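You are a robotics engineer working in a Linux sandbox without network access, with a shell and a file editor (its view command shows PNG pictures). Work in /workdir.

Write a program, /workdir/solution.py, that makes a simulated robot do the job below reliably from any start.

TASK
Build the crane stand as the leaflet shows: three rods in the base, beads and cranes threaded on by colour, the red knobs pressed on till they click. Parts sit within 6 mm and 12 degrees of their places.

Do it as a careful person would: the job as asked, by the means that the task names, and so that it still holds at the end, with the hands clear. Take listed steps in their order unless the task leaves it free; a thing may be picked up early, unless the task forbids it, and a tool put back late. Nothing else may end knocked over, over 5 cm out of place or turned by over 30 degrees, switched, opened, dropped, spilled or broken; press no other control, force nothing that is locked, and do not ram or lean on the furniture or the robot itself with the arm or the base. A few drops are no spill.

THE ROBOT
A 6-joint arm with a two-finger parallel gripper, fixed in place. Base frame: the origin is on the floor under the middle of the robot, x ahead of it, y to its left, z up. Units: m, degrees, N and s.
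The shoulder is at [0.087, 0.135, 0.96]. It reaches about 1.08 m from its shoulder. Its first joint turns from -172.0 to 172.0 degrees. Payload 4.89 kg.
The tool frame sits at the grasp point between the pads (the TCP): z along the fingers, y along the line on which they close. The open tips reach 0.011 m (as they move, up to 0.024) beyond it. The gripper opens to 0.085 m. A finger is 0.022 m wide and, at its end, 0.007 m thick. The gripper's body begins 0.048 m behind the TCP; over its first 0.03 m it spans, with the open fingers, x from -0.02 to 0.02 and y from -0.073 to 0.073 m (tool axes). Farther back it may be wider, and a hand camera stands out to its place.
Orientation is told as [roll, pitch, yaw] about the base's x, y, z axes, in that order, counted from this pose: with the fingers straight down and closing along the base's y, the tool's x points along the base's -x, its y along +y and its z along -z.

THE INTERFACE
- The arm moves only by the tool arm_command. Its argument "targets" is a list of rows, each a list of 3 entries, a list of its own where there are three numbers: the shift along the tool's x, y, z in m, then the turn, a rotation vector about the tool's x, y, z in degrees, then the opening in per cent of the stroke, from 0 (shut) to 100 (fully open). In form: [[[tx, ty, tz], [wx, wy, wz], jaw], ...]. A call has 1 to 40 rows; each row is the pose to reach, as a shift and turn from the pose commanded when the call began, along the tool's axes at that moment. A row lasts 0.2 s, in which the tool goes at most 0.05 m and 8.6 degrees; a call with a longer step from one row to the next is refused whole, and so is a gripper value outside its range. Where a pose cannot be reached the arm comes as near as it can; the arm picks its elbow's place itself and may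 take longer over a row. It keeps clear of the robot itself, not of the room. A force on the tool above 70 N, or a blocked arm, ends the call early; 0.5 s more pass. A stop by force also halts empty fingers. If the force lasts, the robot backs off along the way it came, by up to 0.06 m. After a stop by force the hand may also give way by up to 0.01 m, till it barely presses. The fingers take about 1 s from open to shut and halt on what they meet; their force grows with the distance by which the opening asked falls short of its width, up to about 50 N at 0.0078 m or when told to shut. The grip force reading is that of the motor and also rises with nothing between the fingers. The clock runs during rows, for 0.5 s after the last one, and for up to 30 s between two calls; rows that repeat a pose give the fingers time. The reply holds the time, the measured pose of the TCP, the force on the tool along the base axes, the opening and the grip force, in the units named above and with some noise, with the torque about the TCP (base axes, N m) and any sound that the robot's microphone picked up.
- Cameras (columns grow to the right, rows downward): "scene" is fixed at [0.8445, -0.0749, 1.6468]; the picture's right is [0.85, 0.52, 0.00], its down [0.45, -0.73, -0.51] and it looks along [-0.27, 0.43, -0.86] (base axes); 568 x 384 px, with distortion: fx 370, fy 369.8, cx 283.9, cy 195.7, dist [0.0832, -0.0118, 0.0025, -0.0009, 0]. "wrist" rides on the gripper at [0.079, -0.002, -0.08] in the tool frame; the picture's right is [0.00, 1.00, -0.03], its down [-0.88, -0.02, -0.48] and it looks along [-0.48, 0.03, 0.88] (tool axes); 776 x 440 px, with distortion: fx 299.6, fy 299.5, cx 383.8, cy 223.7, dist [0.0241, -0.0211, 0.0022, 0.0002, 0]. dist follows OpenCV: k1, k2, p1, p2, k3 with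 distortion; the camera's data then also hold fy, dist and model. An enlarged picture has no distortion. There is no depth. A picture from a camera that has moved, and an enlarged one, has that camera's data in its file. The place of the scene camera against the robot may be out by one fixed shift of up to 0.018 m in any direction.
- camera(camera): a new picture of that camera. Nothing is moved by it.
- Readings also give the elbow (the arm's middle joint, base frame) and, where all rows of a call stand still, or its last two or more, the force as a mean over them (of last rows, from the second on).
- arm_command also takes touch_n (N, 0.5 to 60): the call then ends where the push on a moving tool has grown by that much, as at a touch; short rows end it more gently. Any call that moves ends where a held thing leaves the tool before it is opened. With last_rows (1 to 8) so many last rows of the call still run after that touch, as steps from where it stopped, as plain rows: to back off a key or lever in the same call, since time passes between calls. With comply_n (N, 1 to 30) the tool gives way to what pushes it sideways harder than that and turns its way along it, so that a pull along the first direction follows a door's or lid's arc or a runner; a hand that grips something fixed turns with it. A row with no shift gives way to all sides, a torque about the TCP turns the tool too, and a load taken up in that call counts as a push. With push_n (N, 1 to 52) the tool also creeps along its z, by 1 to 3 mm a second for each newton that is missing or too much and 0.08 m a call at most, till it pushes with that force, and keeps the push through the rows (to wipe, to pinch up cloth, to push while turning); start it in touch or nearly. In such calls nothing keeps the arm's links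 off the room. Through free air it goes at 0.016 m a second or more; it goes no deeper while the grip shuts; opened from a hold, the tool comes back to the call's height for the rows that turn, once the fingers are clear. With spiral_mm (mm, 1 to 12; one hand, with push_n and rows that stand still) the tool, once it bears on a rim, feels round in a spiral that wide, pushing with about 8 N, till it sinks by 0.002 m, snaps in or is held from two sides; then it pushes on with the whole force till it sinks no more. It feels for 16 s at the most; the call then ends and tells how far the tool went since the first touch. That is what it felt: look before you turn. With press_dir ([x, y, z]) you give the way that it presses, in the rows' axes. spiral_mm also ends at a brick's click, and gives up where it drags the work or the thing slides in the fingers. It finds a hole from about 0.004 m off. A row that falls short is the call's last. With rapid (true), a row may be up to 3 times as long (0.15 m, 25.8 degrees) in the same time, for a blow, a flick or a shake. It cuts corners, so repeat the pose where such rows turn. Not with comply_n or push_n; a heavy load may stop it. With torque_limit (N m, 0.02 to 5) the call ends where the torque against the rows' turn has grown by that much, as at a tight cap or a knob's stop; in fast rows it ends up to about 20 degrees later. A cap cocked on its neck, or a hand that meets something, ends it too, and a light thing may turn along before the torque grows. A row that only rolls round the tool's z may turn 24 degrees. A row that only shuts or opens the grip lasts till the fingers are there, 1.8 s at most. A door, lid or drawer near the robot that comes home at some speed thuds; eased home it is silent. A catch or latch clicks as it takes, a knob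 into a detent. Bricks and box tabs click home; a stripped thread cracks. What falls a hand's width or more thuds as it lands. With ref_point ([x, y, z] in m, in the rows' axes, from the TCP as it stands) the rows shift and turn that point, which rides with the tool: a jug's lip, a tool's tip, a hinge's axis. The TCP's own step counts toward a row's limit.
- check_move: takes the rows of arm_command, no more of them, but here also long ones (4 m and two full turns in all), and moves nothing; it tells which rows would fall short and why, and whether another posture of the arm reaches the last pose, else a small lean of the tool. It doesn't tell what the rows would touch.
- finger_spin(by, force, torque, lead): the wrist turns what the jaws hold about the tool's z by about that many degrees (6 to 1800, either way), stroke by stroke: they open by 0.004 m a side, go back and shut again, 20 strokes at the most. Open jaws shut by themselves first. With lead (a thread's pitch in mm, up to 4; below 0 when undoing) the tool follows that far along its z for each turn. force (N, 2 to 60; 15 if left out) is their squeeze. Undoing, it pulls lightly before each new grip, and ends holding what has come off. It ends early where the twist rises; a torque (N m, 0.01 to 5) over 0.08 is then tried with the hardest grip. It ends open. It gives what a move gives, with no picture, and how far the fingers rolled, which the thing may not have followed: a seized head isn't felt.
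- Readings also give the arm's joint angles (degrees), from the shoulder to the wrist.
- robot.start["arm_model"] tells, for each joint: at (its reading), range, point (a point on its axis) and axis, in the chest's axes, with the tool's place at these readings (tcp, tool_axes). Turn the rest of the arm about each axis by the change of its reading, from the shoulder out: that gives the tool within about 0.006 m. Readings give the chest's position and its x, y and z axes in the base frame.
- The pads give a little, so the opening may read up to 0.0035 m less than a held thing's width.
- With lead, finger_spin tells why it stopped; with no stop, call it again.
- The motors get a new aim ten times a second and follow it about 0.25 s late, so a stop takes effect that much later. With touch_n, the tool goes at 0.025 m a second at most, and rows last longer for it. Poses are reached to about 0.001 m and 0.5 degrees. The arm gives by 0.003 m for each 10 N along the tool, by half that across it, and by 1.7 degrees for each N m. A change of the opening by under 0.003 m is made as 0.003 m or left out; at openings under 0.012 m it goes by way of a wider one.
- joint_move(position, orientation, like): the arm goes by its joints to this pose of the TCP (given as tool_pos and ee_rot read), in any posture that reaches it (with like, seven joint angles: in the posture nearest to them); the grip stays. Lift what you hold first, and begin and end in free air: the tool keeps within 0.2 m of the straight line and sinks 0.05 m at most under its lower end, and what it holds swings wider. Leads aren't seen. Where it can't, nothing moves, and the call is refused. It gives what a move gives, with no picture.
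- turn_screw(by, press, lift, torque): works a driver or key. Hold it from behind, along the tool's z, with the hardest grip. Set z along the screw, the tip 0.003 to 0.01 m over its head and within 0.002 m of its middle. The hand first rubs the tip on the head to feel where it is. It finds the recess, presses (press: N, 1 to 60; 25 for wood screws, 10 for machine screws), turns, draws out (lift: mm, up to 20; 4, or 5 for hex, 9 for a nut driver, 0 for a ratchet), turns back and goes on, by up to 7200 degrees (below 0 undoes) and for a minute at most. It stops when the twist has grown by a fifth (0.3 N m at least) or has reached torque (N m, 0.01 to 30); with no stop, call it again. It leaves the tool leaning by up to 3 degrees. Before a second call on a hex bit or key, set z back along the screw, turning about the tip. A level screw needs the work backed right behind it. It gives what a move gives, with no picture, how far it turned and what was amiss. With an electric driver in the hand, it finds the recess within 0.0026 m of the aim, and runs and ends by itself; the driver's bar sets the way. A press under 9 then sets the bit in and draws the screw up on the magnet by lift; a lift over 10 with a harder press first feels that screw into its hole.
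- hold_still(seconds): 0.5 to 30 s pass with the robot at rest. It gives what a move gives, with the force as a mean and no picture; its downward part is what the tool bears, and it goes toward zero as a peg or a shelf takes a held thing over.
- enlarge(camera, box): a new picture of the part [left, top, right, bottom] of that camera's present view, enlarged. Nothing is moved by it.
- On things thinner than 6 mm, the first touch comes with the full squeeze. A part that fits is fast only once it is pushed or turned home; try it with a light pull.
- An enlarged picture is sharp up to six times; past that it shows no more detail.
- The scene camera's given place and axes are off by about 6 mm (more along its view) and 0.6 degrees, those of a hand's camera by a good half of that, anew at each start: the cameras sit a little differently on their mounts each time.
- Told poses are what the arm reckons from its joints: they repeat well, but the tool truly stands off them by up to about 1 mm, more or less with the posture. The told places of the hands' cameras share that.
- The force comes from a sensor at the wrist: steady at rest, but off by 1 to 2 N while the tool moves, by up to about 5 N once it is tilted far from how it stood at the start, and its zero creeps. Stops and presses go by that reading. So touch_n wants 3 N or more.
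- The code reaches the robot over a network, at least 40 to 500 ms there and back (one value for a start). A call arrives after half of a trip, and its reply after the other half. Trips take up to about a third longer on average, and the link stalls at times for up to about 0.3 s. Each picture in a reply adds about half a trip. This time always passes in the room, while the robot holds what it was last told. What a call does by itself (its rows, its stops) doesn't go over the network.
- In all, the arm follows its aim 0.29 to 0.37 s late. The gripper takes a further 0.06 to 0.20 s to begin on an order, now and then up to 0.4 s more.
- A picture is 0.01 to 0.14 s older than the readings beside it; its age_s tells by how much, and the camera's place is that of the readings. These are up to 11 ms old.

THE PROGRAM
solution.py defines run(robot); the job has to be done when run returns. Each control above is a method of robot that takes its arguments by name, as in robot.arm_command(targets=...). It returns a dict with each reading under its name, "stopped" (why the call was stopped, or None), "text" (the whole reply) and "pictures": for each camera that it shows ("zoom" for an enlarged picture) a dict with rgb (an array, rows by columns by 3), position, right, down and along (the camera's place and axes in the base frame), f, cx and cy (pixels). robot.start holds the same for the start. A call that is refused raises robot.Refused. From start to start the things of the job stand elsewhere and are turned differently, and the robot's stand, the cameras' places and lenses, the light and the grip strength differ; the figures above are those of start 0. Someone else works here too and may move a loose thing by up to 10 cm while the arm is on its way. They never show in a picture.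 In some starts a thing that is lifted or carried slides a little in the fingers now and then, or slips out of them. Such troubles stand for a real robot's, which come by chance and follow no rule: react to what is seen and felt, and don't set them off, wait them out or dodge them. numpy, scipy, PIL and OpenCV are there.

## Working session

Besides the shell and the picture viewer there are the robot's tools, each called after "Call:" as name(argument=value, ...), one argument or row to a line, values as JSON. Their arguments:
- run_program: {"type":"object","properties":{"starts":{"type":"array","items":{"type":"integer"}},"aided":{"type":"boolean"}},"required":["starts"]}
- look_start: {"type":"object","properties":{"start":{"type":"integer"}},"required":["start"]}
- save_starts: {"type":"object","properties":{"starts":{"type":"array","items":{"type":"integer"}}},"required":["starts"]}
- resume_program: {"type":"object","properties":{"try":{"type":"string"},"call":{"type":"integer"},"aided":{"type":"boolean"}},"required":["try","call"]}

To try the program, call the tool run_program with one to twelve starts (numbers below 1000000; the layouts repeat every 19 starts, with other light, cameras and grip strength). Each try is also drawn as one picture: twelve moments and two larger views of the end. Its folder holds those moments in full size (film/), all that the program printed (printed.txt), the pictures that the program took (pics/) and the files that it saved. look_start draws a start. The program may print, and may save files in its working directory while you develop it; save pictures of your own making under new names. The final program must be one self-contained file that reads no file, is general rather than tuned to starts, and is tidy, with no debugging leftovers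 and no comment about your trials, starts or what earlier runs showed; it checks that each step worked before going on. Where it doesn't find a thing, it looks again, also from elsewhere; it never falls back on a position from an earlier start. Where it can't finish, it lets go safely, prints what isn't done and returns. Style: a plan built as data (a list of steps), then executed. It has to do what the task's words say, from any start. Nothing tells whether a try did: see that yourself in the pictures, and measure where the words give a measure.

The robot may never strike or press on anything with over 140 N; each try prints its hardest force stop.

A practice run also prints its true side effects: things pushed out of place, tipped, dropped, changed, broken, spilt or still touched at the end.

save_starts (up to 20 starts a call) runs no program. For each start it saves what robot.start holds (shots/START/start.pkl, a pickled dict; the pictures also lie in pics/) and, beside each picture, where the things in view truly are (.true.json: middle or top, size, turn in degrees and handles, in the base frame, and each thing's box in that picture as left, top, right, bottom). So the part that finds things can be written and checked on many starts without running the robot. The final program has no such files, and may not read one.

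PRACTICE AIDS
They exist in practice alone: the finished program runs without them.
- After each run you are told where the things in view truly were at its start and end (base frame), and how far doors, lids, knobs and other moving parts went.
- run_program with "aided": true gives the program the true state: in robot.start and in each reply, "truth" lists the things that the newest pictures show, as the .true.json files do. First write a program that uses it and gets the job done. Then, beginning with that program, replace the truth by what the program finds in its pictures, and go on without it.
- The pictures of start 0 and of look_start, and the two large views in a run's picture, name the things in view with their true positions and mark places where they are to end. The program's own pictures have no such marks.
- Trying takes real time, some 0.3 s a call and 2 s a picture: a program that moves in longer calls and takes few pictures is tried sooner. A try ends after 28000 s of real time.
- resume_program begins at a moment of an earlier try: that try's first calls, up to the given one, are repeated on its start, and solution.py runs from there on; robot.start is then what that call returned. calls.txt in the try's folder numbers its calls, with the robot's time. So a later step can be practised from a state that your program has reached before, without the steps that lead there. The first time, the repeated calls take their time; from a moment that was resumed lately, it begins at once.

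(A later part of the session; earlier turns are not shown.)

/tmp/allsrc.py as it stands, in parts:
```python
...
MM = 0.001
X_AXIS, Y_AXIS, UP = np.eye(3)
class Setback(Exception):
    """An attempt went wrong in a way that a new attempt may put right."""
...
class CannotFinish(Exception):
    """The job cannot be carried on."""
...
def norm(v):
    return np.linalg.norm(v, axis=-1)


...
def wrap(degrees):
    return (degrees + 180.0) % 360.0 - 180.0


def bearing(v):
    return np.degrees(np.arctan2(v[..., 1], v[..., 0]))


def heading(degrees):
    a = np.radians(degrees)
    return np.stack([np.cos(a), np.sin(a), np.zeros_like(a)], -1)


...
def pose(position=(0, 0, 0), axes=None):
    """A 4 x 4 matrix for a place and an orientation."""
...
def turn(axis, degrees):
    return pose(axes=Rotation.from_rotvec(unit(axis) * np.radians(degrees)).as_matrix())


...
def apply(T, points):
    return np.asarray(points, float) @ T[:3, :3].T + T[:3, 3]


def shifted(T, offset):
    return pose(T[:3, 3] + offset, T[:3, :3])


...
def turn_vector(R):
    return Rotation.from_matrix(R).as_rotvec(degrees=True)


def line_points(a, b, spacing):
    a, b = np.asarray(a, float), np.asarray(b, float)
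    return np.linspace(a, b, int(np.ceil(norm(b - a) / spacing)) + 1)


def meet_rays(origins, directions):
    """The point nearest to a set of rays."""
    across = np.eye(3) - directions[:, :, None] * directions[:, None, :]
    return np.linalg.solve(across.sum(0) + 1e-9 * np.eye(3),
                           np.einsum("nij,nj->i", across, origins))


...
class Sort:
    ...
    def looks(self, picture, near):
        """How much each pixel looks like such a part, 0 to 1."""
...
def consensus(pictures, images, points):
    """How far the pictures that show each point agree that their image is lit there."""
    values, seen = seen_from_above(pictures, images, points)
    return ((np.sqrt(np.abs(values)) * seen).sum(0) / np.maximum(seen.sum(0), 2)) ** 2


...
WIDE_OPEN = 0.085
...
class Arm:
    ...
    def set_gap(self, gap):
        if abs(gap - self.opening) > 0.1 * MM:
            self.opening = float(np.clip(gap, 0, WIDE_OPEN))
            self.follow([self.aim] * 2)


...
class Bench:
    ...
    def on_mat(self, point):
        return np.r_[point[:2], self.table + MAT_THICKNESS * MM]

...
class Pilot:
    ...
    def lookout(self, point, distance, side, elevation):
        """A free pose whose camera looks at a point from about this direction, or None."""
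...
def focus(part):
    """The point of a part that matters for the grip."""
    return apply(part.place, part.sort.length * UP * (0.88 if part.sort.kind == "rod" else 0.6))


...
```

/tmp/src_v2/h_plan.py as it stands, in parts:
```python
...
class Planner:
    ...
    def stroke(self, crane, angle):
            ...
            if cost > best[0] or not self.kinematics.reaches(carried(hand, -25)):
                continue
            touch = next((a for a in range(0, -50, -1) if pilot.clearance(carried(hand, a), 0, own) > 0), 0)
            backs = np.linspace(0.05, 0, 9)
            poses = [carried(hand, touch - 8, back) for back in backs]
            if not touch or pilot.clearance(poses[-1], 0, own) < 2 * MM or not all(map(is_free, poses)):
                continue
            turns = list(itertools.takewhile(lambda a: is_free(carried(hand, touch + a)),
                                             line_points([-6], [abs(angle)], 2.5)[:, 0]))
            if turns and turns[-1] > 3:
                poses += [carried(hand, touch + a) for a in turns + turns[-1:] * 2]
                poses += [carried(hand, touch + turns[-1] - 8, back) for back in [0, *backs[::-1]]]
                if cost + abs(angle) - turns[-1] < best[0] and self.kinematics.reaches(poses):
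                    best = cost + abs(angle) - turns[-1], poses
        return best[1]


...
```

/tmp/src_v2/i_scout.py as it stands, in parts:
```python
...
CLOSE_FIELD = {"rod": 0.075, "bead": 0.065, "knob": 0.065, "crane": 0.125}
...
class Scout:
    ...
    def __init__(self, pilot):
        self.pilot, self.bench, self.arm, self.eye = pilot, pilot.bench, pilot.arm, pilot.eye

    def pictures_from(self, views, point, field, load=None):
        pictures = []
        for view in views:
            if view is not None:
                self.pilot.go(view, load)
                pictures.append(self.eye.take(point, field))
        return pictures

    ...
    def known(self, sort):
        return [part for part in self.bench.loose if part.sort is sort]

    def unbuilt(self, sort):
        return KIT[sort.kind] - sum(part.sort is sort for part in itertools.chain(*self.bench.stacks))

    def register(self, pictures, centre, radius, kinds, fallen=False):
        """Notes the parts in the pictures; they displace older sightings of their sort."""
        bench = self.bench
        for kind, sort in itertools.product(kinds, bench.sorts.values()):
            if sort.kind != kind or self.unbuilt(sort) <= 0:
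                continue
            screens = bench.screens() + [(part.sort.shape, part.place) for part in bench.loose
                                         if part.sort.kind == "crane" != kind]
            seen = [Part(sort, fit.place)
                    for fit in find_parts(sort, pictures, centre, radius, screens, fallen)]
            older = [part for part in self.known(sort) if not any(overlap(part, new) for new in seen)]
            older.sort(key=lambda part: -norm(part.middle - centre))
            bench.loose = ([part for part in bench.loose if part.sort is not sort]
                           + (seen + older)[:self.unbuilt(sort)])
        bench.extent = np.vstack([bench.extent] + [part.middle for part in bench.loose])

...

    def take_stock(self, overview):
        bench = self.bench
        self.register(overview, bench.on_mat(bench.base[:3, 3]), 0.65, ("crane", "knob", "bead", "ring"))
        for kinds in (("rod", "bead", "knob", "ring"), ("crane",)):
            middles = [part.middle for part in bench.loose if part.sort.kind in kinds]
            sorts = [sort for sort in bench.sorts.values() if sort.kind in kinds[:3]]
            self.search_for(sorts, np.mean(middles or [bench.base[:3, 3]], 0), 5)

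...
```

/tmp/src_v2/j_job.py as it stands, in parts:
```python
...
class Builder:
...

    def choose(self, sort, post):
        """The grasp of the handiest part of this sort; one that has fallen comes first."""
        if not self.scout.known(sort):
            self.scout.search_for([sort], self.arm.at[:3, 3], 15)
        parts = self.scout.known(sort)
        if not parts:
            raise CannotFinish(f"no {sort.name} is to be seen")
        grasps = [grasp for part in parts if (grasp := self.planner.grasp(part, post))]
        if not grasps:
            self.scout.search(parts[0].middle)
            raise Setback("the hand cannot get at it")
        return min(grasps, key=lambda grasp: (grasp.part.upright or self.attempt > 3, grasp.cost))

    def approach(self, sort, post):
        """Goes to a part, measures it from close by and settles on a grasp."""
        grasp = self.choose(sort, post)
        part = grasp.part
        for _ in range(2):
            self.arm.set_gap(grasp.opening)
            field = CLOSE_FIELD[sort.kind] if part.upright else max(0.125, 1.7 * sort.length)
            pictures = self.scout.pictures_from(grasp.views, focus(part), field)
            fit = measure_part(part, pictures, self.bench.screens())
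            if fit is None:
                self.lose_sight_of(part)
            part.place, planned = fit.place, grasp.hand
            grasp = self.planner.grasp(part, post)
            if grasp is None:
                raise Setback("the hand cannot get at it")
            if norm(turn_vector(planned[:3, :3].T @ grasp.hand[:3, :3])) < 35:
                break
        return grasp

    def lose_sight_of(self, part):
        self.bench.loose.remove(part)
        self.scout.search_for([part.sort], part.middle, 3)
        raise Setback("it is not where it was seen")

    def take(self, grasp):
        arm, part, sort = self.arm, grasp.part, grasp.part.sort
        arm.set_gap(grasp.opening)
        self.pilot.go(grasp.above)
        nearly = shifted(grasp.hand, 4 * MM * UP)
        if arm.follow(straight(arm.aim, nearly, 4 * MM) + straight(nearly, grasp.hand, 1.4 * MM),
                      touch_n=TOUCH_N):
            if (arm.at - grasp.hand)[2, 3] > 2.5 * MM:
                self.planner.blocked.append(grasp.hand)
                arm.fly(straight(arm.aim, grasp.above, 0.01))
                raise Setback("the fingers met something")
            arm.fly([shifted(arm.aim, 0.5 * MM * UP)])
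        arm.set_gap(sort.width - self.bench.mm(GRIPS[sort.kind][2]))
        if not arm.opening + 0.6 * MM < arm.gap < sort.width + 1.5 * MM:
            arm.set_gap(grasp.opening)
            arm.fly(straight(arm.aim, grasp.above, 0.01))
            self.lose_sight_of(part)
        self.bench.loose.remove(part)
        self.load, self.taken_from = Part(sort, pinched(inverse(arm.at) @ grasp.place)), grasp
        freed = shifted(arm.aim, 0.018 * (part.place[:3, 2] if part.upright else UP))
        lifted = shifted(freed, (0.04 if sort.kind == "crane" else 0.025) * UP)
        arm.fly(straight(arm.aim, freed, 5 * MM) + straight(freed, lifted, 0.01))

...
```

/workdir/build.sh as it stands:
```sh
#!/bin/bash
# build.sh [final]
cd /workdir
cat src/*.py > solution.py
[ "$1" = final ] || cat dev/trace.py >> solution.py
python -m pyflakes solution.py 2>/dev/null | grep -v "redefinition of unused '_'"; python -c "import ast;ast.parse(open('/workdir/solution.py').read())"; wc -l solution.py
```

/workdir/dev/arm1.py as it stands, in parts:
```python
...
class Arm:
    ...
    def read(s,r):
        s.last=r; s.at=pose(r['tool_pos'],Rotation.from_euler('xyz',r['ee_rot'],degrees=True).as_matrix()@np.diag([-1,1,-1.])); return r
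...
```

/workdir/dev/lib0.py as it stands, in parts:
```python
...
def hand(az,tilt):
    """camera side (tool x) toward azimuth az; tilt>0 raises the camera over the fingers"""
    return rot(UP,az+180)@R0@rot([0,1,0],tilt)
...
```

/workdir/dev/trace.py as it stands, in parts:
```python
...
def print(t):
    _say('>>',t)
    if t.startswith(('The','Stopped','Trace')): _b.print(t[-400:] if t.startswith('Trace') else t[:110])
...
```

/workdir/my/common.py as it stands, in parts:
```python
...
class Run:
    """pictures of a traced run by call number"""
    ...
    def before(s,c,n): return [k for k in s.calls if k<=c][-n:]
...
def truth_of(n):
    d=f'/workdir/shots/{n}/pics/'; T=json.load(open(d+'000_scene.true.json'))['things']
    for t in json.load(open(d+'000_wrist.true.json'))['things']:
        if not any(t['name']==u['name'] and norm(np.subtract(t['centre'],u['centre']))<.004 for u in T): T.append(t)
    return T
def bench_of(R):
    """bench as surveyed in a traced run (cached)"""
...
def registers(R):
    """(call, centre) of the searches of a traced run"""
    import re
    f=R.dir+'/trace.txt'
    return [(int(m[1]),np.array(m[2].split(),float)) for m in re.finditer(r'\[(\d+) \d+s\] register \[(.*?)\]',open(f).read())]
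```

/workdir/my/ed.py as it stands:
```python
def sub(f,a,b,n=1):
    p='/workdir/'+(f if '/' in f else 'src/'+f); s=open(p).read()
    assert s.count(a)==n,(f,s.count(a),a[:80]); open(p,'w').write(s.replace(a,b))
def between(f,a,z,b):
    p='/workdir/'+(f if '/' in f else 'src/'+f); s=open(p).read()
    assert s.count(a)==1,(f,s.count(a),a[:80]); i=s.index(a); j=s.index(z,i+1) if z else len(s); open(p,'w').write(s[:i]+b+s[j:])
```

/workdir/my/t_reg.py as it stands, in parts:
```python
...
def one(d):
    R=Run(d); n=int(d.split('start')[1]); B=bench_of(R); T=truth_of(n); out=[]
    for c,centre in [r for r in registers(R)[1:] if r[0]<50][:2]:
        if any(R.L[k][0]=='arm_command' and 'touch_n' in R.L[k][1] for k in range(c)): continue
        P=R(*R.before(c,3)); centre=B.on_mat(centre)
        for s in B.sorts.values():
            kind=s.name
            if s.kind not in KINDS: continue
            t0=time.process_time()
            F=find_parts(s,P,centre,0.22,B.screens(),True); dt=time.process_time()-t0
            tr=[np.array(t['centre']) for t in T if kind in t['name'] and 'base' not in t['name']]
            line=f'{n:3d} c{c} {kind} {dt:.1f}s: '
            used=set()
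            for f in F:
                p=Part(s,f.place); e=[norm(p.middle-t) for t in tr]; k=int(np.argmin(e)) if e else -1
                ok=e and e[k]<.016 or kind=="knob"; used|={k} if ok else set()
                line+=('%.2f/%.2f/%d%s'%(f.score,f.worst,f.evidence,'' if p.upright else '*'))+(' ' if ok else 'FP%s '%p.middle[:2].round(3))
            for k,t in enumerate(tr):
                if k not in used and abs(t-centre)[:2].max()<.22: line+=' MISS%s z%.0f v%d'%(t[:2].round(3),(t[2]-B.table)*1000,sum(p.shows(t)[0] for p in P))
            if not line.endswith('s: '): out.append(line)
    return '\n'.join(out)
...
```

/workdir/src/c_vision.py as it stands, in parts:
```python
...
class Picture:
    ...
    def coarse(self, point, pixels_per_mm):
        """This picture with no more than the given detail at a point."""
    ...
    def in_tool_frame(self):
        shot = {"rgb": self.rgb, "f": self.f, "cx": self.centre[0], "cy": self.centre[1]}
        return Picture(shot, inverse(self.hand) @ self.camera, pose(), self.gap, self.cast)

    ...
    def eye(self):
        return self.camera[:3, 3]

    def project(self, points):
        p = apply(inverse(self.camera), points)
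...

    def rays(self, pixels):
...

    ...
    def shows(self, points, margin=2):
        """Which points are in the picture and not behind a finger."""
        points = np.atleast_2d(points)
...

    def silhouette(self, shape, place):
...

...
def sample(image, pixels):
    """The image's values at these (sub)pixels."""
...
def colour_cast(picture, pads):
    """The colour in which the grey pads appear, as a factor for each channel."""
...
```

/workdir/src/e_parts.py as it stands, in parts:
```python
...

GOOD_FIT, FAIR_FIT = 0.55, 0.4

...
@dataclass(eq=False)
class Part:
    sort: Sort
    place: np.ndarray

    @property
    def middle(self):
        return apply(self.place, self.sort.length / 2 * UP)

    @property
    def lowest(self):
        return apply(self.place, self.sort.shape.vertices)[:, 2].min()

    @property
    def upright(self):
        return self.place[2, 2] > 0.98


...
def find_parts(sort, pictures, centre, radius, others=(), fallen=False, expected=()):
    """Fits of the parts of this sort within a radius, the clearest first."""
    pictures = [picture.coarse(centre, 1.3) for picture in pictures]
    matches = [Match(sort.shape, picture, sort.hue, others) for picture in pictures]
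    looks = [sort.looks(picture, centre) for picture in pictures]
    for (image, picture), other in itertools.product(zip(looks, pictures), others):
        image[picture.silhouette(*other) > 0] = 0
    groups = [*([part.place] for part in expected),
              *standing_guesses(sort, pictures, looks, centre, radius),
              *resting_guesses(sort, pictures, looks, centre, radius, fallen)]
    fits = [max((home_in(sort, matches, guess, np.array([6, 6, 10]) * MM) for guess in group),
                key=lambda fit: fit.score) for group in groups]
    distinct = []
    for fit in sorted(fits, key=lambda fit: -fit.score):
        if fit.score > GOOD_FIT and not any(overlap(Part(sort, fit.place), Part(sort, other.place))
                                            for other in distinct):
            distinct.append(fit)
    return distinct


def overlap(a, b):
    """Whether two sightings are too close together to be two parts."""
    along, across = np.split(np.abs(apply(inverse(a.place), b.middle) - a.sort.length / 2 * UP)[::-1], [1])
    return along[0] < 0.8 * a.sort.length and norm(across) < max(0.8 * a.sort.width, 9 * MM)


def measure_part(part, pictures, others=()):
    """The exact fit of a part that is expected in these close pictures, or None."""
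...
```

```bash
cd /workdir/my && python - <<'E'
from ed import *
sub('my/t_reg.py','''line+=('%.2f/%.2f/%d%s'%(f.score,f.worst,f.evidence,'' if p.upright else '*'))''','''line+=('%.2f/%d/%.2f%s'%(f.score,f.evidence,consensus(PC,L,apply(f.place,s.skin)).mean(),'' if p.upright else '*'))''')
sub('my/t_reg.py','''            used=set()''','''            used=set(); PC=[p.coarse(centre,1.3) for p in P]; L=[s.looks(p,centre) for p in PC]''')
E
time python t_reg.py bead,rod,ring
```

```text
  1 c25 rod 2.0s: 0.82/254/0.67 0.82/265/0.71 0.79/249/0.69 
  1 c25 bead 3.4s: 0.89/232/0.71 0.87/212/0.64 0.87/220/0.72 0.87/223/0.65 0.86/215/0.67 0.84/208/0.75 0.61/97/0.08FP[0.89  0.141] 
  1 c25 ring 0.5s: 0.87/252/0.50FP[0.88  0.202] 0.78/205/0.46FP[0.781 0.267] 0.77/203/0.36FP[0.83  0.234] 
 10 c25 rod 2.8s: 0.85/274/0.67 0.82/276/0.73 0.81/262/0.79 
 10 c25 bead 3.3s: 0.87/219/0.79 0.86/218/0.78 0.86/217/0.78 0.85/216/0.77 0.79/178/0.69 0.76/168/0.61 
 10 c25 ring 0.4s: 0.87/251/0.66FP[0.984 0.263] 0.85/244/0.61FP[0.951 0.308] 0.83/232/0.53FP[0.918 0.354] 
 11 c25 rod 1.9s: 0.93/362/0.82 0.92/350/0.80 0.88/327/0.81 
 11 c25 bead 3.3s: 0.94/253/0.66 0.89/233/0.70 0.87/221/0.71 0.86/145/0.58 0.86/216/0.70 0.86/214/0.73 0.63/35/0.82*FP[1.018 0.481] 
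 11 c25 ring 0.3s: 0.88/266/0.58FP[0.938 0.329] 0.81/227/0.44FP[0.905 0.374] 0.79/209/0.51FP[0.971 0.284] 
 11 c31 rod 2.4s: 0.92/325/0.82 0.90/339/0.80 0.87/314/0.83 
 11 c31 bead 3.1s: 0.90/235/0.72 0.88/223/0.72 0.88/147/0.65 0.85/214/0.69 0.85/145/0.71  MISS[0.698 0.249] z20 v1
 11 c31 ring 0.3s: 0.86/251/0.56FP[0.939 0.329] 0.79/218/0.51FP[0.905 0.374] 0.76/194/0.48FP[0.971 0.284] 
 15 c25 rod 1.4s: 0.91/264/0.60 0.87/307/0.80 0.86/308/0.82 
 15 c25 bead 3.3s: 0.90/236/0.79 0.90/237/0.74 0.89/230/0.77 0.89/230/0.77 0.86/216/0.81 0.86/220/0.66 0.56/26/0.65*FP[0.908 0.432] 
 15 c25 ring 0.3s: 0.90/265/0.57FP[0.923 0.239] 0.87/253/0.46FP[0.843 0.321] 0.81/223/0.55FP[0.883 0.28 ] 
 17 c25 rod 2.8s: 0.84/285/0.74 0.83/267/0.68 0.79/264/0.71 
 17 c25 bead 3.3s: 0.86/114/0.41 0.84/205/0.76 0.83/208/0.75 0.83/201/0.74 0.80/196/0.68 0.79/182/0.72 0.59/87/0.04FP[0.784 0.228] 
 17 c25 ring 0.4s: 0.88/260/0.65FP[0.824 0.3  ] 0.86/245/0.68FP[0.868 0.26 ] 0.79/214/0.39FP[0.781 0.341] 
 17 c31 rod 2.9s: 0.66/133/0.59 0.59/66/0.43 
 17 c31 bead 3.4s: 0.87/220/0.73 0.87/220/0.69 0.84/200/0.75 0.83/203/0.77 0.83/202/0.78 0.78/179/0.77 0.59/85/0.08FP[0.783 0.228] 
 17 c31 ring 0.4s: 0.89/246/0.67FP[0.825 0.301] 0.80/209/0.35FP[0.781 0.341] 
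 18 c25 rod 1.9s: 0.80/247/0.56 0.80/245/0.60 0.73/199/0.58 
 18 c25 bead 3.3s: 0.84/211/0.79 0.83/205/0.80 0.82/199/0.78 0.78/187/0.72 0.73/161/0.60 0.69/136/0.60 0.57/28/0.80*FP[1.07  0.381] 0.56/74/0.09FP[0.977 0.221] 
 18 c25 ring 0.4s: 0.89/266/0.57FP[0.921 0.318] 0.85/245/0.61FP[0.96  0.277] 0.83/228/0.62FP[0.999 0.236] 
 23 c25 rod 2.4s: 0.89/312/0.77 0.87/261/0.55 0.86/277/0.70 
 23 c25 bead 3.3s: 0.93/248/0.76 0.91/240/0.74 0.91/239/0.73 0.88/231/0.65 0.87/223/0.73 0.87/228/0.72 0.63/44/0.02FP[0.514 0.449] 
 23 c25 ring 0.3s: 0.91/273/0.57FP[0.537 0.746] 0.89/261/0.56FP[0.594 0.735] 0.81/217/0.41FP[0.651 0.724] 
 26 c25 rod 1.9s: 0.82/274/0.73 0.78/258/0.71 0.77/237/0.69 
 26 c25 bead 3.3s: 0.89/227/0.84 0.88/227/0.83 0.85/212/0.84 0.85/212/0.83 0.84/207/0.79 0.76/157/0.60 
 26 c25 ring 0.4s: 0.86/259/0.59FP[0.823 0.215] 0.82/229/0.67FP[0.921 0.153] 0.74/188/0.51FP[0.871 0.183] 
 26 c31 rod 1.5s: 0.84/284/0.63 0.81/270/0.69 0.78/244/0.63 
 26 c31 bead 3.3s: 0.86/146/0.78 0.86/215/0.83 0.85/214/0.76 0.85/211/0.84  MISS[ 0.746 -0.037] z22 v1
 26 c31 ring 0.3s: 0.85/253/0.64FP[0.921 0.153] 0.82/192/0.61FP[0.823 0.215] 0.72/180/0.56FP[0.872 0.184] 
  3 c25 rod 2.4s: 0.85/305/0.84 0.85/293/0.82 0.80/236/0.72 
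  3 c25 bead 3.2s: 0.87/221/0.78 0.87/221/0.79 0.87/220/0.76 0.84/212/0.67 0.83/201/0.62 0.78/181/0.58 
  3 c25 ring 0.4s: 0.88/260/0.66FP[0.952 0.271] 0.81/219/0.49FP[0.879 0.36 ] 0.80/222/0.52FP[0.914 0.315] 
  3 c31 rod 1.9s: 0.87/286/0.76 0.86/283/0.80 0.83/247/0.68 
  3 c31 bead 3.2s: 0.90/237/0.73 0.89/235/0.69 0.87/219/0.76 0.80/123/0.60 0.61/103/0.00FP[0.757 0.181]  MISS[0.732 0.285] z23 v1 MISS[0.722 0.222] z23 v1
  3 c31 ring 0.4s: 0.85/249/0.64FP[0.952 0.271] 0.84/244/0.48FP[0.878 0.36 ] 0.78/209/0.54FP[0.915 0.316] 
 35 c25 rod 1.8s: 0.84/294/0.73 0.83/281/0.73 0.80/250/0.70 
 35 c25 bead 3.2s: 0.88/223/0.78 0.87/220/0.78 0.86/222/0.78 0.84/205/0.80 0.76/175/0.70 0.74/159/0.74 
 35 c25 ring 0.3s: 0.86/245/0.58FP[0.987 0.276] 0.82/230/0.44FP[0.949 0.317] 0.80/215/0.44FP[0.912 0.358] 
 35 c31 bead 3.3s: 0.65/119/0.00FP[0.473 0.636] 0.64/112/0.00FP[0.533 0.71 ] 0.58/86/0.00FP[0.413 0.561] 0.57/51/0.04FP[0.255 0.702] 
  5 c25 rod 2.9s: 0.75/214/0.61 0.71/201/0.69 0.71/203/0.69 0.59/110/0.35 
  5 c25 bead 3.4s: 0.88/228/0.75 0.86/216/0.78 0.86/215/0.76 0.85/209/0.77 0.84/208/0.74 0.84/213/0.70 
  5 c25 ring 0.4s: 0.82/227/0.55FP[0.873 0.349] 0.76/193/0.54FP[0.822 0.376] 0.75/190/0.47FP[0.77  0.405] 
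  5 c31 bead 3.5s: 0.67/124/0.00FP[0.417 0.695] 0.64/114/0.00FP[0.346 0.624] 0.63/106/0.00FP[0.334 0.777] 0.62/104/0.00FP[0.264 0.708] 0.60/97/0.00FP[0.275 0.554] 
  8 c25 rod 1.8s: 0.88/318/0.77 0.88/323/0.78 0.85/306/0.74 
  8 c25 bead 3.6s: 0.92/248/0.76 0.92/245/0.75 0.89/230/0.79 0.88/231/0.71 0.86/219/0.74 0.82/205/0.70 0.60/94/0.08FP[0.862 0.26 ] 
  8 c25 ring 0.3s: 0.86/245/0.59FP[0.923 0.27 ] 0.82/225/0.45FP[0.879 0.306] 0.74/187/0.36FP[0.836 0.342] 
real	1m0.058s
user	1m54.509s
sys	0m3.814s
```

```bash
cd /workdir/my && python - <<'E'
from ed import *
sub('e_parts.py','GOOD_FIT, FAIR_FIT = 0.55, 0.4','GOOD_FIT, FAIR_FIT, CLEAR_EVIDENCE = 0.55, 0.4, 75')
sub('e_parts.py','''class Part:
    sort: Sort
    place: np.ndarray
''','''class Part:
    """A part and its place; one that is not sure may be a trick of the eye."""
    sort: Sort
    place: np.ndarray
    sure: bool = True
''')
between('e_parts.py','''    distinct = []
''','def overlap','''    distinct = []
    for fit in sorted(fits, key=lambda fit: -fit.evidence):
        part, fill = Part(sort, fit.place), consensus(pictures, looks, apply(fit.place, sort.skin))
        if (fit.score > GOOD_FIT and fill.mean() > 0.22
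                and not any(overlap(part, Part(sort, other.place)) for other in distinct)):
            distinct.append(fit)
    return distinct


''')
sub('i_scout.py','''        self.pilot, self.bench, self.arm, self.eye = pilot, pilot.bench, pilot.arm, pilot.eye
''','''        self.pilot, self.bench, self.arm, self.eye = pilot, pilot.bench, pilot.arm, pilot.eye
        self.searched, self.lost = [], []
''')
between('i_scout.py','    def register(','    def take_stock','''    def was_lost(self, part):
        """Whether a part has been sought in vain at this very place."""
        return any(other.sort is part.sort and overlap(part, other) for other in self.lost)

    def register(self, pictures, centre, radius, kinds, fallen=False):
        """Notes the parts in the pictures; clear new sightings displace the others."""
        bench = self.bench
        for kind, sort in itertools.product(kinds, bench.sorts.values()):
            if sort.kind != kind or self.unbuilt(sort) <= 0:
                continue
            screens = bench.screens() + [(part.sort.shape, part.place) for part in bench.loose
                                         if part.sort.kind == "crane" != kind]
            older = sorted(self.known(sort), key=lambda part: -norm(part.middle - centre))
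            expected = [part for part in older if norm(part.middle - centre) < radius
                        and all(picture.shows(part.middle)[0] for picture in pictures)]
            seen = []
            for fit in find_parts(sort, pictures, centre, radius, screens, fallen, expected):
                part = Part(sort, fit.place, fit.evidence > CLEAR_EVIDENCE)
                part.sure |= any(other.sure for other in older if overlap(other, part))
                older = [other for other in older if not overlap(other, part)]
                seen += [part] if part.sure or not self.was_lost(part) else []
            for part in expected:
                part.sure = False
            kept = sorted(seen + older, key=lambda part: not part.sure)[:self.unbuilt(sort)]
            bench.loose = [part for part in bench.loose if part.sort is not sort] + kept
        bench.extent = np.vstack([bench.extent] + [part.middle for part in bench.loose if part.sure])

    def search(self, point):
        """Looks closely at the table round a point, each time from other sides."""
        bench, centre = self.bench, self.bench.on_mat(point)
        visits = sum(norm(centre - other) < 0.05 for other in self.searched)
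        self.searched.append(centre)
        self.arm.set_gap(WIDE_OPEN)
        views = [self.pilot.lookout(centre, (0.4, 0.32)[visits % 2], side + (0, 20, -20)[visits % 3], slope)
                 for side, slope in ((-40, 62), (0, 72), (40, 62))]
        pictures = self.pictures_from(views, centre, 0.35)
        if len(pictures) > 1:
            self.register(pictures, centre, 0.22, ("crane", "rod", "bead", "knob", "ring", "peg"), True)
            if norm((centre - bench.base[:3, 3])[:2]) < 0.2:
                self.register(pictures, bench.base[:3, 3], 0.16, ("crane", "rod", "bead", "knob"), True)

    def missing(self, sorts):
        return [sort for sort in sorts
                if sum(part.sure for part in self.known(sort)) < self.unbuilt(sort)]

    def search_for(self, sorts, point, most):
        """Searches at the point, at unsure sightings and ever farther off until none is missing."""
        bench, hub = self.bench, self.arm.kinematics.hub * (1, 1, 0)
        ahead = bearing(bench.base[:3, 3] - hub)
        places = [hub + radius * heading(ahead + side) for radius, step in ((0.62, 20), (0.86, 16))
                  for side in np.arange(-3, 4) * step]
        places = [point] + sorted(places, key=lambda place: norm((place - point)[:2]))
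        first = len(self.searched)
        while self.missing(sorts) and places and len(self.searched) < first + most:
            hints = [part.middle for sort in self.missing(sorts) for part in self.known(sort)
                     if not part.sure and all(norm((part.middle - other)[:2]) > 0.08
                                              for other in [point] + self.searched[first:])]
            self.search(hints[0] if hints and len(self.searched) > first else places.pop(0))

''')
between('j_job.py','    def choose(','    def take(self','''    def choose(self, sort, post):
        """The grasp of the handiest part of this sort; one that has fallen comes first."""
        scout = self.scout

        def grasps_of(sure):
            return [grasp for part in scout.known(sort)
                    if part.sure == sure and (grasp := self.planner.grasp(part, post))]

        grasps = grasps_of(sure=True)
        if not grasps:
            scout.search_for([sort], self.arm.at[:3, 3], 18)
            grasps = grasps_of(sure=True) or grasps_of(sure=False)
        if not scout.known(sort):
            raise CannotFinish(f"no {sort.name} is to be seen")
        if not grasps:
            scout.search(scout.known(sort)[0].middle)
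            raise Setback("the hand cannot get at it")
        return min(grasps, key=lambda grasp: (grasp.part.upright or self.attempt > 3, grasp.cost))

    def approach(self, sort, post):
        """Goes to a part, measures it from close by and settles on a grasp."""
        grasp = self.choose(sort, post)
        part = grasp.part
        for _ in range(2):
            self.arm.set_gap(grasp.opening)
            field = CLOSE_FIELD[sort.kind] if part.upright else max(0.125, 1.7 * sort.length)
            pictures = self.scout.pictures_from(grasp.views, focus(part), field)
            fit = measure_part(part, pictures, self.bench.screens())
            if fit is None and part.sure and self.scout.was_lost(part):
                break
            if fit is None:
                self.lose_sight_of(part)
            part.place, planned = fit.place, grasp.hand
            grasp = self.planner.grasp(part, post)
            if grasp is None:
                raise Setback("the hand cannot get at it")
            if norm(turn_vector(planned[:3, :3].T @ grasp.hand[:3, :3])) < 35:
                break
        return grasp

    def lose_sight_of(self, part):
        self.bench.loose.remove(part)
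        self.scout.lost.append(part)
        self.scout.search_for([part.sort], part.middle, 3)
        raise Setback("it is not where it was seen")

''')
E
cat > t_meas.py <<'E'
"""measure_part on all recorded close-ups, starting from the truth with an error"""
from common import *
import re
from multiprocessing import Pool
def one(d):
    R=Run(d); n=int(d.split('start')[1]); B=bench_of(R); T=truth_of(n); out=[]; rng=np.random.default_rng(n); done=[]
    for m in re.finditer(r'\[(\d+) \d+s\]   measure ([a-z ]+?) (None|score.*? at \[(.*?)\] lean (\S+) yaw (\S+))',open(d+'/trace.txt').read()):
        c=int(m[1]); s=B.sorts[m[2]]; P=R(*R.before(c,2))
        if m[3]=='None':
            aim=meet_rays(np.array([p.eye for p in P]),np.array([p.rays(p.size/2) for p in P]))
            t=min([t for t in T if s.name in t['name']],key=lambda t:norm(t['centre']-aim))
            if norm(t['centre']-aim)>.03: continue
            place=pose([*t['centre'][:2],t['foot_top_z'][0]])@turn(UP,t['yaw'])
        else: place=pose(np.array(m[4].split(),float)*MM)@turn(UP,float(m[6]))
        guess=shifted(place,rng.uniform(-1,1,3)*(4*MM,4*MM,6*MM*(s.kind!='rod')))@turn(UP,rng.uniform(-4,4))
        t0=time.process_time(); f=measure_part(Part(s,guess),P,B.screens())
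        e=f and (focus(Part(s,f.place))-focus(Part(s,place)))*1000
        if f is None or m[3]=='None' or abs(e).max()>.7 or f.worst<.55: out.append(f'{n} c{c} {s.name} was {m[3][:15]} now '+('None' if f is None else '%.2f/%.2f %s'%(f.score,f.worst,e))+' %.1fs'%(time.process_time()-t0))
        done.append(c)
    return '\n'.join(out+[f'{n}: {len(done)} done'])
cv2.setNumThreads(1)
with Pool(2) as p:
    for o in p.imap(one,sorted(glob.glob('/workdir/runs/'+(sys.argv[1] if len(sys.argv)>1 else '014')+'*'))): print(o,flush=True)
E
time python t_meas.py
```

```text
1 c406 knob was score 0.59/0.57 now 0.56/0.55 [ 0.   -0.   -0.07] 0.1s
1: 20 done
10: 18 done
11 c42 rod was score 0.85/0.84 now 0.86/0.85 [ 0.79  0.22 -0.98] 0.2s
11 c63 rod was score 0.86/0.85 now 0.84/0.84 [ 1.23 -0.01 -1.01] 0.2s
11 c84 rod was score 0.84/0.83 now 0.84/0.83 [ 0.4  -0.05 -1.04] 0.2s
11 c165 red crane was score 0.74/0.72 now 0.80/0.79 [-0.03  0.01 -0.82] 0.9s
11 c329 orange crane was score 0.71/0.69 now 0.77/0.75 [ 0.04  0.01 -0.8 ] 0.8s
11: 19 done
15: 18 done
17: 19 done
18 c113 bead was None now 0.75/0.68 [ 0.49 -0.39 -0.4 ] 0.3s
18 c125 bead was None now 0.76/0.72 [ 0.17  0.73 -0.3 ] 0.4s
18 c143 bead was None now 0.74/0.70 [-0.04  0.9  -0.24] 0.3s
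18 c161 bead was None now 0.75/0.66 [0.02 0.76 0.  ] 0.3s
18 c179 bead was None now 0.76/0.70 [ 0.18  0.6  -0.31] 0.3s
18 c197 bead was None now 0.73/0.71 [ 0.08  0.61 -0.35] 0.4s
18 c215 bead was None now 0.75/0.69 [ 0.13  0.66 -0.17] 0.3s
18 c227 bead was None now 0.77/0.73 [0.   0.78 0.16] 0.3s
18: 12 done
23 c193 green crane was score 0.70/0.65 now 0.70/0.65 [-7.56 -4.71 -2.29] 0.5s
23 c201 green crane was score 0.80/0.79 now 0.79/0.78 [-7.58 -4.91 -2.36] 0.6s
23: 19 done
26 c133 bead was score 0.51/0.45 now None 0.2s
26: 12 done
3 c119 bead was None now 0.77/0.72 [ 0.5  -0.75 -1.13] 0.3s
3 c131 bead was None now 0.83/0.82 [ 0.68 -0.55 -1.33] 0.3s
3 c143 bead was None now 0.83/0.82 [ 0.61 -0.   -2.02] 0.2s
3 c195 red crane was None now 0.78/0.75 [0.72 0.4  0.87] 0.5s
3 c207 red crane was None now 0.79/0.75 [0.76 0.28 0.8 ] 0.9s
3 c219 red crane was None now 0.76/0.75 [0.96 0.49 0.44] 0.5s
3 c231 red crane was None now 0.76/0.75 [0.72 0.4  0.86] 0.9s
3 c243 red crane was None now 0.77/0.77 [0.85 0.24 0.91] 0.9s
3: 19 done
35: 11 done
5 c36 rod was score 0.76/0.70 now 0.70/0.46 [0.2  0.19 0.77] 0.2s
5 c67 rod was score 0.83/0.78 now 0.81/0.74 [-0.05 -0.05 -1.01] 0.2s
5 c88 rod was score 0.84/0.81 now 0.85/0.82 [ 0.05 -0.07 -1.09] 0.2s
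5 c269 bead was score 0.72/0.53 now 0.69/0.54 [-0.   -0.11 -0.13] 0.3s
5: 18 done
8 c51 rod was score 0.78/0.71 now 0.79/0.71 [ 0.73  0.62 -0.09] 0.2s
8: 18 done
real	0m47.487s
user	1m29.759s
sys	0m1.516s
```

```bash
cd /workdir/my && python - <<'E'
from ed import *
sub('h_plan.py','line_points([-6], [abs(angle)], 2.5)','line_points([-6], [abs(angle) + 2.5], 2.5)')
E
cd .. && ./build.sh && cp -r src /tmp/src_v3 && cd my && timeout 500 python replay.py 014_start26 26 && cat /tmp/rp/trace.txt
```

```text
2074 solution.py
[5 1s] pads score 0.91/0.86 at [2.43 3.77 0.82] lean 0.2 yaw -0.0 [ 0.02  0.18 -0.01]
[17 3s] base score 0.97/0.92 at [522.18 346.83 760.21] lean 0.0 yaw 44.8 1.016312185096399
[19 4s] colours ['red', 'yellow', 'purple', 'blue', 'orange', 'green']
[19 17s] register [0.52 0.35 0.74] rod0 bea6 kno0 rin3 peg0 red0 ora1 yel1 gre1 blu1 pur1
[25 27s] register [0.81 0.12 0.74] rod3 bea6 kno3 rin3 peg6 red0 ora1 yel1 gre1 blu1 pur1
```

View /workdir/runs/014_start1/ov_406_m_knob.jpg

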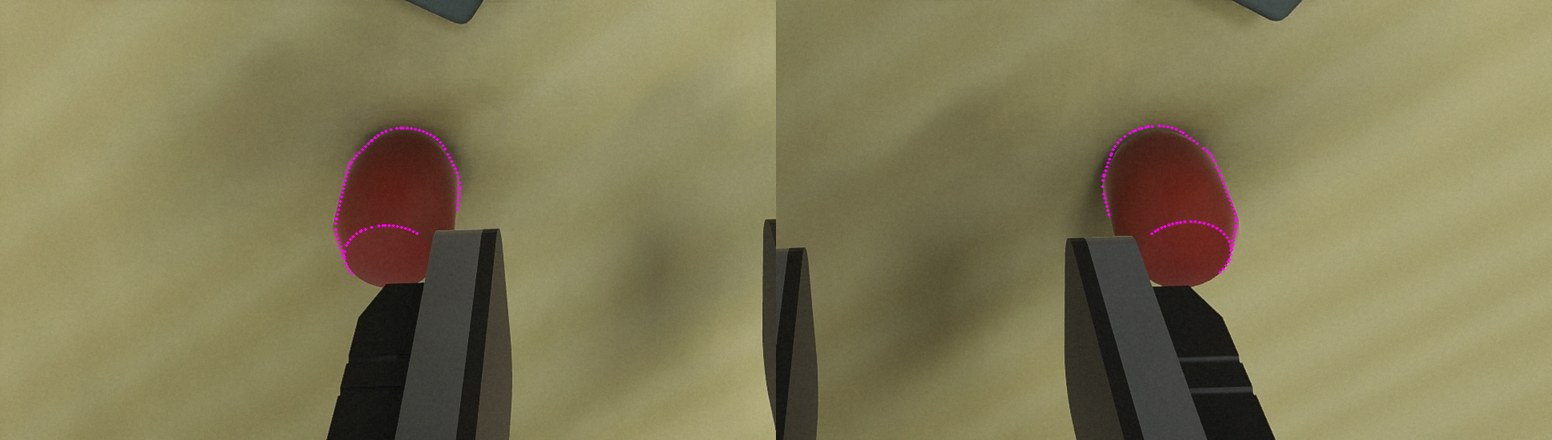

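```bash
cd /workdir/my && grep -m1 register ../runs/014_*/trace.txt | cut -c8-; cat > t_ov.py <<'E'
from common import *
from multiprocessing import Pool
def one(d):
    R=Run(d); n=int(d.split('start')[1]); B=bench_of(R)
    P=R(*[c for c in R.calls if R.L[c-1][0]=='camera'][:5]); centre=B.on_mat(B.base[:3,3]); line=f'{n}:'
    for s in B.sorts.values():
        if s.kind in('rod','peg','ring'): continue
        L=[s.looks(p,centre) for p in P]
        line+=' |'+s.name[:3]+' '+' '.join('%.2f/%d/%.1f'%(f.score,f.evidence,consensus(P,L,apply(f.place,s.skin)).mean()) for f in find_parts(s,P,centre,.65,B.screens())[-2:])
    return line
cv2.setNumThreads(1)
with Pool(2) as p:
    for o in p.imap(one,sorted(glob.glob('/workdir/runs/014*'))): print(o.replace('0.','.'),flush=True)
E
python t_ov.py
```

```text
/014_start1/trace.txt:[19 14s] register [0.57 0.38 0.74] rod0 bea6 kno3 rin3 peg0 red1 ora1 yel1 gre1 blu1 pur1
/014_start10/trace.txt:[19 11s] register [0.64 0.5  0.74] rod0 bea5 kno3 rin3 peg0 red1 ora1 yel1 gre1 blu1 pur1
/014_start11/trace.txt:[19 11s] register [0.62 0.53 0.74] rod0 bea5 kno2 rin3 peg0 red1 ora1 yel1 gre1 blu1 pur1
/014_start15/trace.txt:[19 12s] register [0.63 0.36 0.74] rod0 bea6 kno3 rin3 peg0 red1 ora1 yel1 gre1 blu1 pur1
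/014_start17/trace.txt:[19 12s] register [0.55 0.46 0.74] rod0 bea5 kno3 rin3 peg0 red1 ora1 yel1 gre1 blu1 pur1
/014_start18/trace.txt:[19 12s] register [0.69 0.45 0.75] rod0 bea5 kno3 rin3 peg0 red1 ora1 yel1 gre1* blu1 pur1
/014_start23/trace.txt:[19 12s] register [0.24 0.65 0.76] rod0 bea6 kno3 rin3 peg0 red1 ora1 yel1 gre1* blu1 pur1
/014_start26/trace.txt:[19 12s] register [0.52 0.35 0.74] rod0 bea5 kno3 rin3 peg0 red1 ora1 yel1 gre1 blu1 pur1
/014_start3/trace.txt:[19 12s] register [0.6  0.5  0.74] rod0 bea5 kno3 rin3 peg0 red1 ora1 yel1 gre1 blu1 pur1
/014_start35/trace.txt:[19 11s] register [0.6  0.53 0.74] rod0 bea5 kno3 rin3 peg0 red1 ora1 yel1 gre1 blu0 pur1
/014_start5/trace.txt:[19 13s] register [0.54 0.43 0.73] rod0 bea6 kno3 rin3 peg0 red0 ora1 yel1 gre1 blu1 pur1
/014_start8/trace.txt:[19 11s] register [0.58 0.47 0.75] rod0 bea6 kno3 rin3 peg0 red1 ora1 yel1 gre1 blu1 pur1
1: |bea .86/308/.7 .88/295/.7 |kno .98/322/.4 .95/296/.3 |red .72/176/.8 |ora .79/296/.8 |yel .79/300/.8 |gre .78/225/.8 |blu .79/224/.9 |pur .74/252/.8
10: |bea .71/242/.6 .78/209/.8 |kno .93/362/.4 .86/257/.5 |red .65/178/.8 |ora .74/269/.8 |yel .67/206/.8 |gre .69/162/.6 |blu .67/199/.8 |pur .65/162/.8
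11: |bea .60/72/.3 .59/57/.4 |kno  |red .73/129/.5 |ora .77/272/.6 |yel .76/268/.6 |gre .77/213/.7 |blu .75/193/.9 |pur .68/142/.6
15: |bea .82/260/.8 .81/253/.9 |kno .96/228/.3 |red .67/199/.7 |ora .71/243/.8 |yel .67/245/.8 |gre .73/222/.7 |blu .72/249/.9 |pur .64/94/.7
17: |bea .94/255/.8 .91/236/.8 |kno .96/237/.4 .95/222/.4 |red .64/107/.7 |ora .76/216/.7 |yel .78/288/.7 |gre .74/204/.8 |blu .74/198/.9 |pur .72/242/.7
18: |bea .82/270/.9 .66/200/.6 |kno .88/268/.6 .86/253/.4 |red .62/152/.8 |ora .69/218/.8 |yel .67/201/.8 |gre .60/101/.7 |blu .67/197/.9 |pur .65/141/.8
23: |bea .93/334/.7 .91/319/.8 |kno .98/298/.4 .94/292/.3 |red .72/242/.7 |ora .77/255/.8 |yel .80/306/.8 |gre .76/139/.7 |blu .78/289/.9 |pur .72/250/.8
26: |bea .83/266/.9 .83/264/.9 |kno  |red  |ora .72/226/.8 |yel .76/286/.8 |gre .70/179/.8 |blu .73/247/.9 |pur .69/242/.8
3: |bea .87/286/.8 .83/265/.8 |kno .94/295/.5 .94/205/.5 |red .64/127/.8 |ora .71/175/.8 |yel .76/283/.8 |gre .74/187/.7 |blu .70/170/.9 |pur .67/202/.7
35: |bea .80/186/.8 .67/121/.2 |kno .97/234/.3 .96/230/.2 |red .67/110/.6 |ora .75/296/.6 |yel .73/277/.5 |gre .74/210/.8 |blu  |pur .72/174/.6
5: |bea .80/195/.8 .69/145/.8 |kno .81/201/.2 .74/183/.3 |red .60/126/.7 |ora .68/217/.8 |yel .67/209/.8 |gre .71/181/.7 |blu .70/169/.9 |pur .62/163/.8
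8: |bea .83/259/.7 .80/244/.8 |kno .95/301/.3 .93/288/.2 |red .72/169/.8 |ora .75/222/.8 |yel .76/215/.7 |gre .79/140/.7 |blu .76/201/.9 |pur .69/155/.8
```

```bash
cd /workdir/my && python - <<'E'
from ed import *
sub('e_parts.py','''        if (fit.score > GOOD_FIT and fill.mean() > 0.22
''','''        if (fit.score > GOOD_FIT and (sort.kind != "bead" or fill.mean() > 0.25)
''')
E
python t_reg.py knob; python - <<'E'
from common import *
import re
for d in sorted(glob.glob('/workdir/runs/014*')):
    R=Run(d); B=bench_of(R); P=R(*R.before(25,3)); s=B.sorts['knob']; c=B.on_mat(dict(registers(R))[25])
    F=find_parts(s,P,c,.22,B.screens())
    v=[[sample(ch,p.project(Part(s,f.place).middle[None]))[0] for ch in p.hsv] for f in F for p in P if p.shows(f.place[:3,3])[0]]
    v=np.array(v); v[:,0]=wrap(v[:,0]); print(d[-7:],R.cast,v.min(0),v.max(0))
E
```

```text
  1 c25 knob 0.6s: 0.96/229/0.47 0.89/199/0.30 0.89/197/0.29 
 10 c25 knob 0.5s: 0.87/192/0.47 0.82/167/0.31 0.80/160/0.31 
 11 c25 knob 0.4s: 0.92/209/0.26 0.92/208/0.25 
 11 c31 knob 0.2s: 0.91/206/0.27 
 15 c25 knob 0.5s: 0.94/216/0.35 0.85/184/0.25 0.87/164/0.17 
 17 c25 knob 0.5s: 0.94/217/0.54 0.94/216/0.52 0.90/187/0.52 
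 17 c31 knob 1.0s: 0.96/231/0.57 0.94/225/0.59 0.95/222/0.54 
 18 c25 knob 0.5s: 0.94/221/0.50 0.92/211/0.40 0.84/177/0.26 
 23 c25 knob 0.3s: 0.97/232/0.35 0.94/216/0.27 
 26 c25 knob 0.5s: 0.94/216/0.47 0.91/205/0.43 0.90/200/0.39 
 26 c31 knob 0.4s: 0.86/188/0.41 0.95/148/0.42 0.92/57/0.11 
  3 c25 knob 0.5s: 0.94/218/0.49 0.88/196/0.46 0.83/174/0.43 
  3 c31 knob 0.5s: 0.93/207/0.47 0.86/177/0.37 0.82/168/0.39 
 35 c25 knob 0.5s: 0.89/197/0.22 0.86/184/0.19 0.85/181/0.19 
  5 c25 knob 0.5s: 0.92/209/0.49 0.86/186/0.42 0.86/114/0.35 
  8 c25 knob 0.5s: 0.95/223/0.33 0.92/207/0.22 0.83/150/0.22 
_start1 [1.01 1.01 0.98] [  4.28   0.4  129.01] [  5.4    0.7  188.82]
start10 [1.01 1.   0.99] [ -7.7    0.49 125.34] [ -6.2    0.74 192.14]
start11 [1.06 1.   0.94] [ -6.32   0.39 187.39] [ -3.45   0.49 220.26]
start15 [1.02 1.05 0.93] [ -9.4    0.52 140.88] [ -6.52   0.65 166.26]
start17 [1.04 1.   0.95] [  6.84   0.55 184.88] [  7.7    0.66 236.4 ]
start18 [1.01 0.99 1.  ] [  3.74   0.5  161.24] [  5.65   0.7  217.78]
start23 [1.   1.01 0.99] [ -4.15   0.45 118.92] [ 21.15   0.65 179.08]
start26 [1.14 0.98 0.89] [ -9.06   0.55 109.01] [ -4.82   0.71 136.08]
_start3 [1.04 1.02 0.94] [ 10.33   0.62 126.09] [ 10.85   0.77 165.78]
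start35 [1.11 0.96 0.94] [-147.12    0.36  167.99] [  0.38   0.44 190.96]
_start5 [1.03 0.98 1.  ] [  4.61   0.5  143.54] [  5.62   0.71 171.38]
_start8 [1.01 0.98 1.01] [ -2.26   0.43 140.62] [ -0.93   0.6  191.64]
```

```bash
cd /workdir/my && cat > t_col.py <<'E'
from common import *
for d in sorted(glob.glob('/workdir/runs/'+sys.argv[1]+'*')):
    R=Run(d); B=bench_of(R); P=R(*[c for c in R.calls if R.L[c-1][0]=='camera'][:5]); centre=B.on_mat(B.base[:3,3]); line=d.split('start')[1].rjust(4)
    for s in B.sorts.values():
        if s.kind!='crane': continue
        F=find_parts(s,P,centre,.65,B.screens())
        if not F: line+=' | -------------'; continue
        v=np.vstack([np.dstack(p.hsv)[cv2.erode(p.silhouette(s.shape,F[0].place),np.ones((5,5)))*p.clear>0] for p in P])
        line+=' |%s %3.0f %.2f/%.2f'%(s.name[0],np.median(wrap(v[:,0]-s.hue)),*np.percentile(v[:,1],[20,50]))
    pts=apply(B.base,[(x,y,-.0266) for x in np.linspace(-.15,.15,20) for y in (.07,-.07)])
    v=np.vstack([sample(np.dstack(p.hsv),p.project(pts))[p.shows(pts)] for p in P])
    print(line.replace('0.','.'),'wood',np.median(v,0))
E
python t_col.py 014
```

```text
   1 |r   2 .72/.74 |o   2 .78/.83 |y   1 .75/.84 |g   2 .54/.57 |b   3 .70/.73 |p  -9 .56/.57 wood [ 53.47   0.25 189.97]
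  10 |r   2 .77/.80 |o   2 .77/.84 |y  -3 .77/.86 |g  -5 .55/.58 |b   5 .70/.72 |p  -2 .59/.61 wood [ 30.62   0.27 242.71]
  11 |r  -1 .63/.65 |o   5 .64/.71 |y   7 .63/.71 |g  14 .53/.55 |b   4 .71/.74 |p -18 .57/.58 wood [345.22   0.03 218.17]
  15 |r  -5 .74/.77 |o  -2 .78/.82 |y  -3 .85/.91 |g  -4 .58/.60 |b   2 .73/.75 |p -11 .58/.61 wood [ 36.53   0.16 180.49]
  17 |r  -4 .68/.71 |o   3 .65/.72 |y   5 .63/.71 |g  -4 .56/.58 |b  -2 .70/.72 |p -12 .54/.55 wood [ 70.91   0.12 247.11]
  18 |r  -1 .73/.77 |o   4 .77/.84 |y   4 .78/.86 |g  -4 .63/.66 |b  -1 .74/.77 |p  -9 .58/.60 wood [ 43.03   0.23 215.23]
  23 |r  -4 .72/.74 |o  -2 .72/.78 |y  -3 .74/.81 |g  -4 .54/.56 |b   2 .69/.72 |p  -9 .56/.58 wood [ 41.98   0.26 176.88]
  26 | ------------- |o   5 .74/.79 |y   6 .76/.83 |g   5 .56/.58 |b   2 .72/.74 |p -16 .57/.59 wood [ 97.05   0.08 184.67]
   3 |r   2 .74/.77 |o   1 .75/.82 |y  -2 .79/.86 |g  -5 .54/.56 |b   4 .67/.69 |p  -4 .56/.58 wood [ 24.52   0.21 181.64]
  35 |r  -4 .66/.69 |o   7 .59/.67 |y  12 .61/.71 |g  -2 .58/.60 | ------------- |p -19 .52/.53 wood [ 74.18   0.19 193.42]
   5 |r  -3 .71/.74 |o  -0 .77/.81 |y  -1 .79/.86 |g   0 .54/.57 |b   2 .71/.75 |p -12 .58/.60 wood [ 46.8    0.19 172.65]
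   8 |r  -1 .71/.74 |o  -0 .75/.78 |y  -1 .70/.77 |g  -4 .53/.55 |b   2 .68/.70 |p  -7 .55/.56 wood [ 29.43   0.2  170.35]
```

```bash
cd /workdir/my && cat > t_col2.py <<'E'
from common import *
rows=[]
for d in sorted(glob.glob('/workdir/runs/'+sys.argv[1]+'*')):
    R=Run(d); B=bench_of(R); P=R(*[c for c in R.calls if R.L[c-1][0]=='camera'][:5]); centre=B.on_mat(B.base[:3,3]); line=d.split('start')[1].rjust(4)+' '+str(R.cast); row=[]
    for s in B.sorts.values():
        if s.kind!='crane': continue
        F=find_parts(s,P,centre,.65,B.screens())
        if not F: row.append([np.nan]*3); continue
        v=np.vstack([p.smooth[cv2.erode(p.silhouette(s.shape,F[0].place),np.ones((5,5)))*p.clear>0] for p in P])*P[0].cast
        row.append([np.median(wrap(cv2.cvtColor((v/P[0].cast**k)[None].astype(np.float32),cv2.COLOR_RGB2HSV)[0,:,0]-s.hue)) for k in (0,.5,1)])
    rows.append(row); r=np.array(row)
    pc=[colour_cast(p.in_tool_frame(),pose())*p.cast for p in P]
    print(line,r[:,0].round(),r[:,2].round(),'pads in overview',pc[0]/pc[0].mean(),pc[4]/pc[4].mean())
rows=np.array(rows); print(np.nanmean(rows,0).T,'\n',np.nanstd(rows,0).T)
E
python t_col2.py 014
```

```text
   1 [1.01 1.01 0.98] [ 3.  2.  1.  0.  2. -7.] [ 2.  2.  1.  2.  3. -9.] pads in overview [1.03 1.01 0.96] [1.01 1.   0.99]
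  10 [1.01 1.   0.99] [ 2.  2. -4. -6.  5. -1.] [ 2.  2. -3. -5.  5. -2.] pads in overview [1.11 0.96 0.94] [1.08 0.96 0.96]
  11 [1.06 1.   0.94] [  1.   3.   3.   7.   4. -11.] [ -1.   5.   7.  14.   4. -18.] pads in overview [1.   0.99 1.02] [0.97 0.98 1.04]
  15 [1.02 1.05 0.93] [-3. -0. -2. -7. -2. -8.] [ -5.  -2.  -3.  -4.   2. -11.] pads in overview [1.04 1.03 0.93] [1.02 1.03 0.95]
  17 [1.04 1.   0.95] [-3.  2.  2. -8. -3. -7.] [ -4.   3.   5.  -4.  -2. -12.] pads in overview [1.06 1.02 0.92] [1.03 1.02 0.95]
  18 [1.01 0.99 1.  ] [-1.  4.  2. -5. -0. -8.] [-1.  4.  4. -4. -1. -9.] pads in overview [1.02 1.02 0.96] [1.01 1.02 0.97]
  23 [1.   1.01 0.99] [-4. -1. -2. -4.  1. -9.] [-4. -2. -3. -4.  2. -9.] pads in overview [1.03 0.98 0.99] [1.   0.99 1.01]
  26 [1.14 0.98 0.89] [nan  1. -3. -7.  1. -0.] [ nan   5.   6.   5.   2. -16.] pads in overview [1.06 1.   0.94] [1.08 1.   0.92]
   3 [1.04 1.02 0.94] [ 3.  1. -3. -9.  2.  3.] [ 2.  1. -2. -5.  4. -4.] pads in overview [1.11 1.   0.89] [1.1 1.  0.9]
  35 [1.11 0.96 0.94] [ -3.   1.   1. -10.  nan  -7.] [ -4.   7.  12.  -2.  nan -19.] pads in overview [1.06 1.02 0.92] [1.05 1.02 0.93]
   5 [1.03 0.98 1.  ] [ -3.  -2.  -4.  -1.   3. -10.] [ -3.  -0.  -1.   0.   2. -12.] pads in overview [1.03 0.96 1.  ] [1.   0.96 1.03]
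   8 [1.01 0.98 1.01] [-2. -1. -3. -4.  3. -6.] [-1. -0. -1. -4.  2. -7.] pads in overview [1.05 0.96 0.98] [1.04 0.96 1.  ]
[[ -0.92   0.94  -1.01  -4.36   1.46  -6.01]
 [ -1.29   1.54   0.39  -2.68   1.75  -8.51]
 [ -1.71   2.19   1.87  -0.96   2.03 -10.69]] 
 [[2.45 1.7  2.45 4.51 2.37 4.12]
 [2.48 1.97 3.24 4.72 2.05 4.02]
 [2.61 2.71 4.81 5.46 1.98 5.09]]
```

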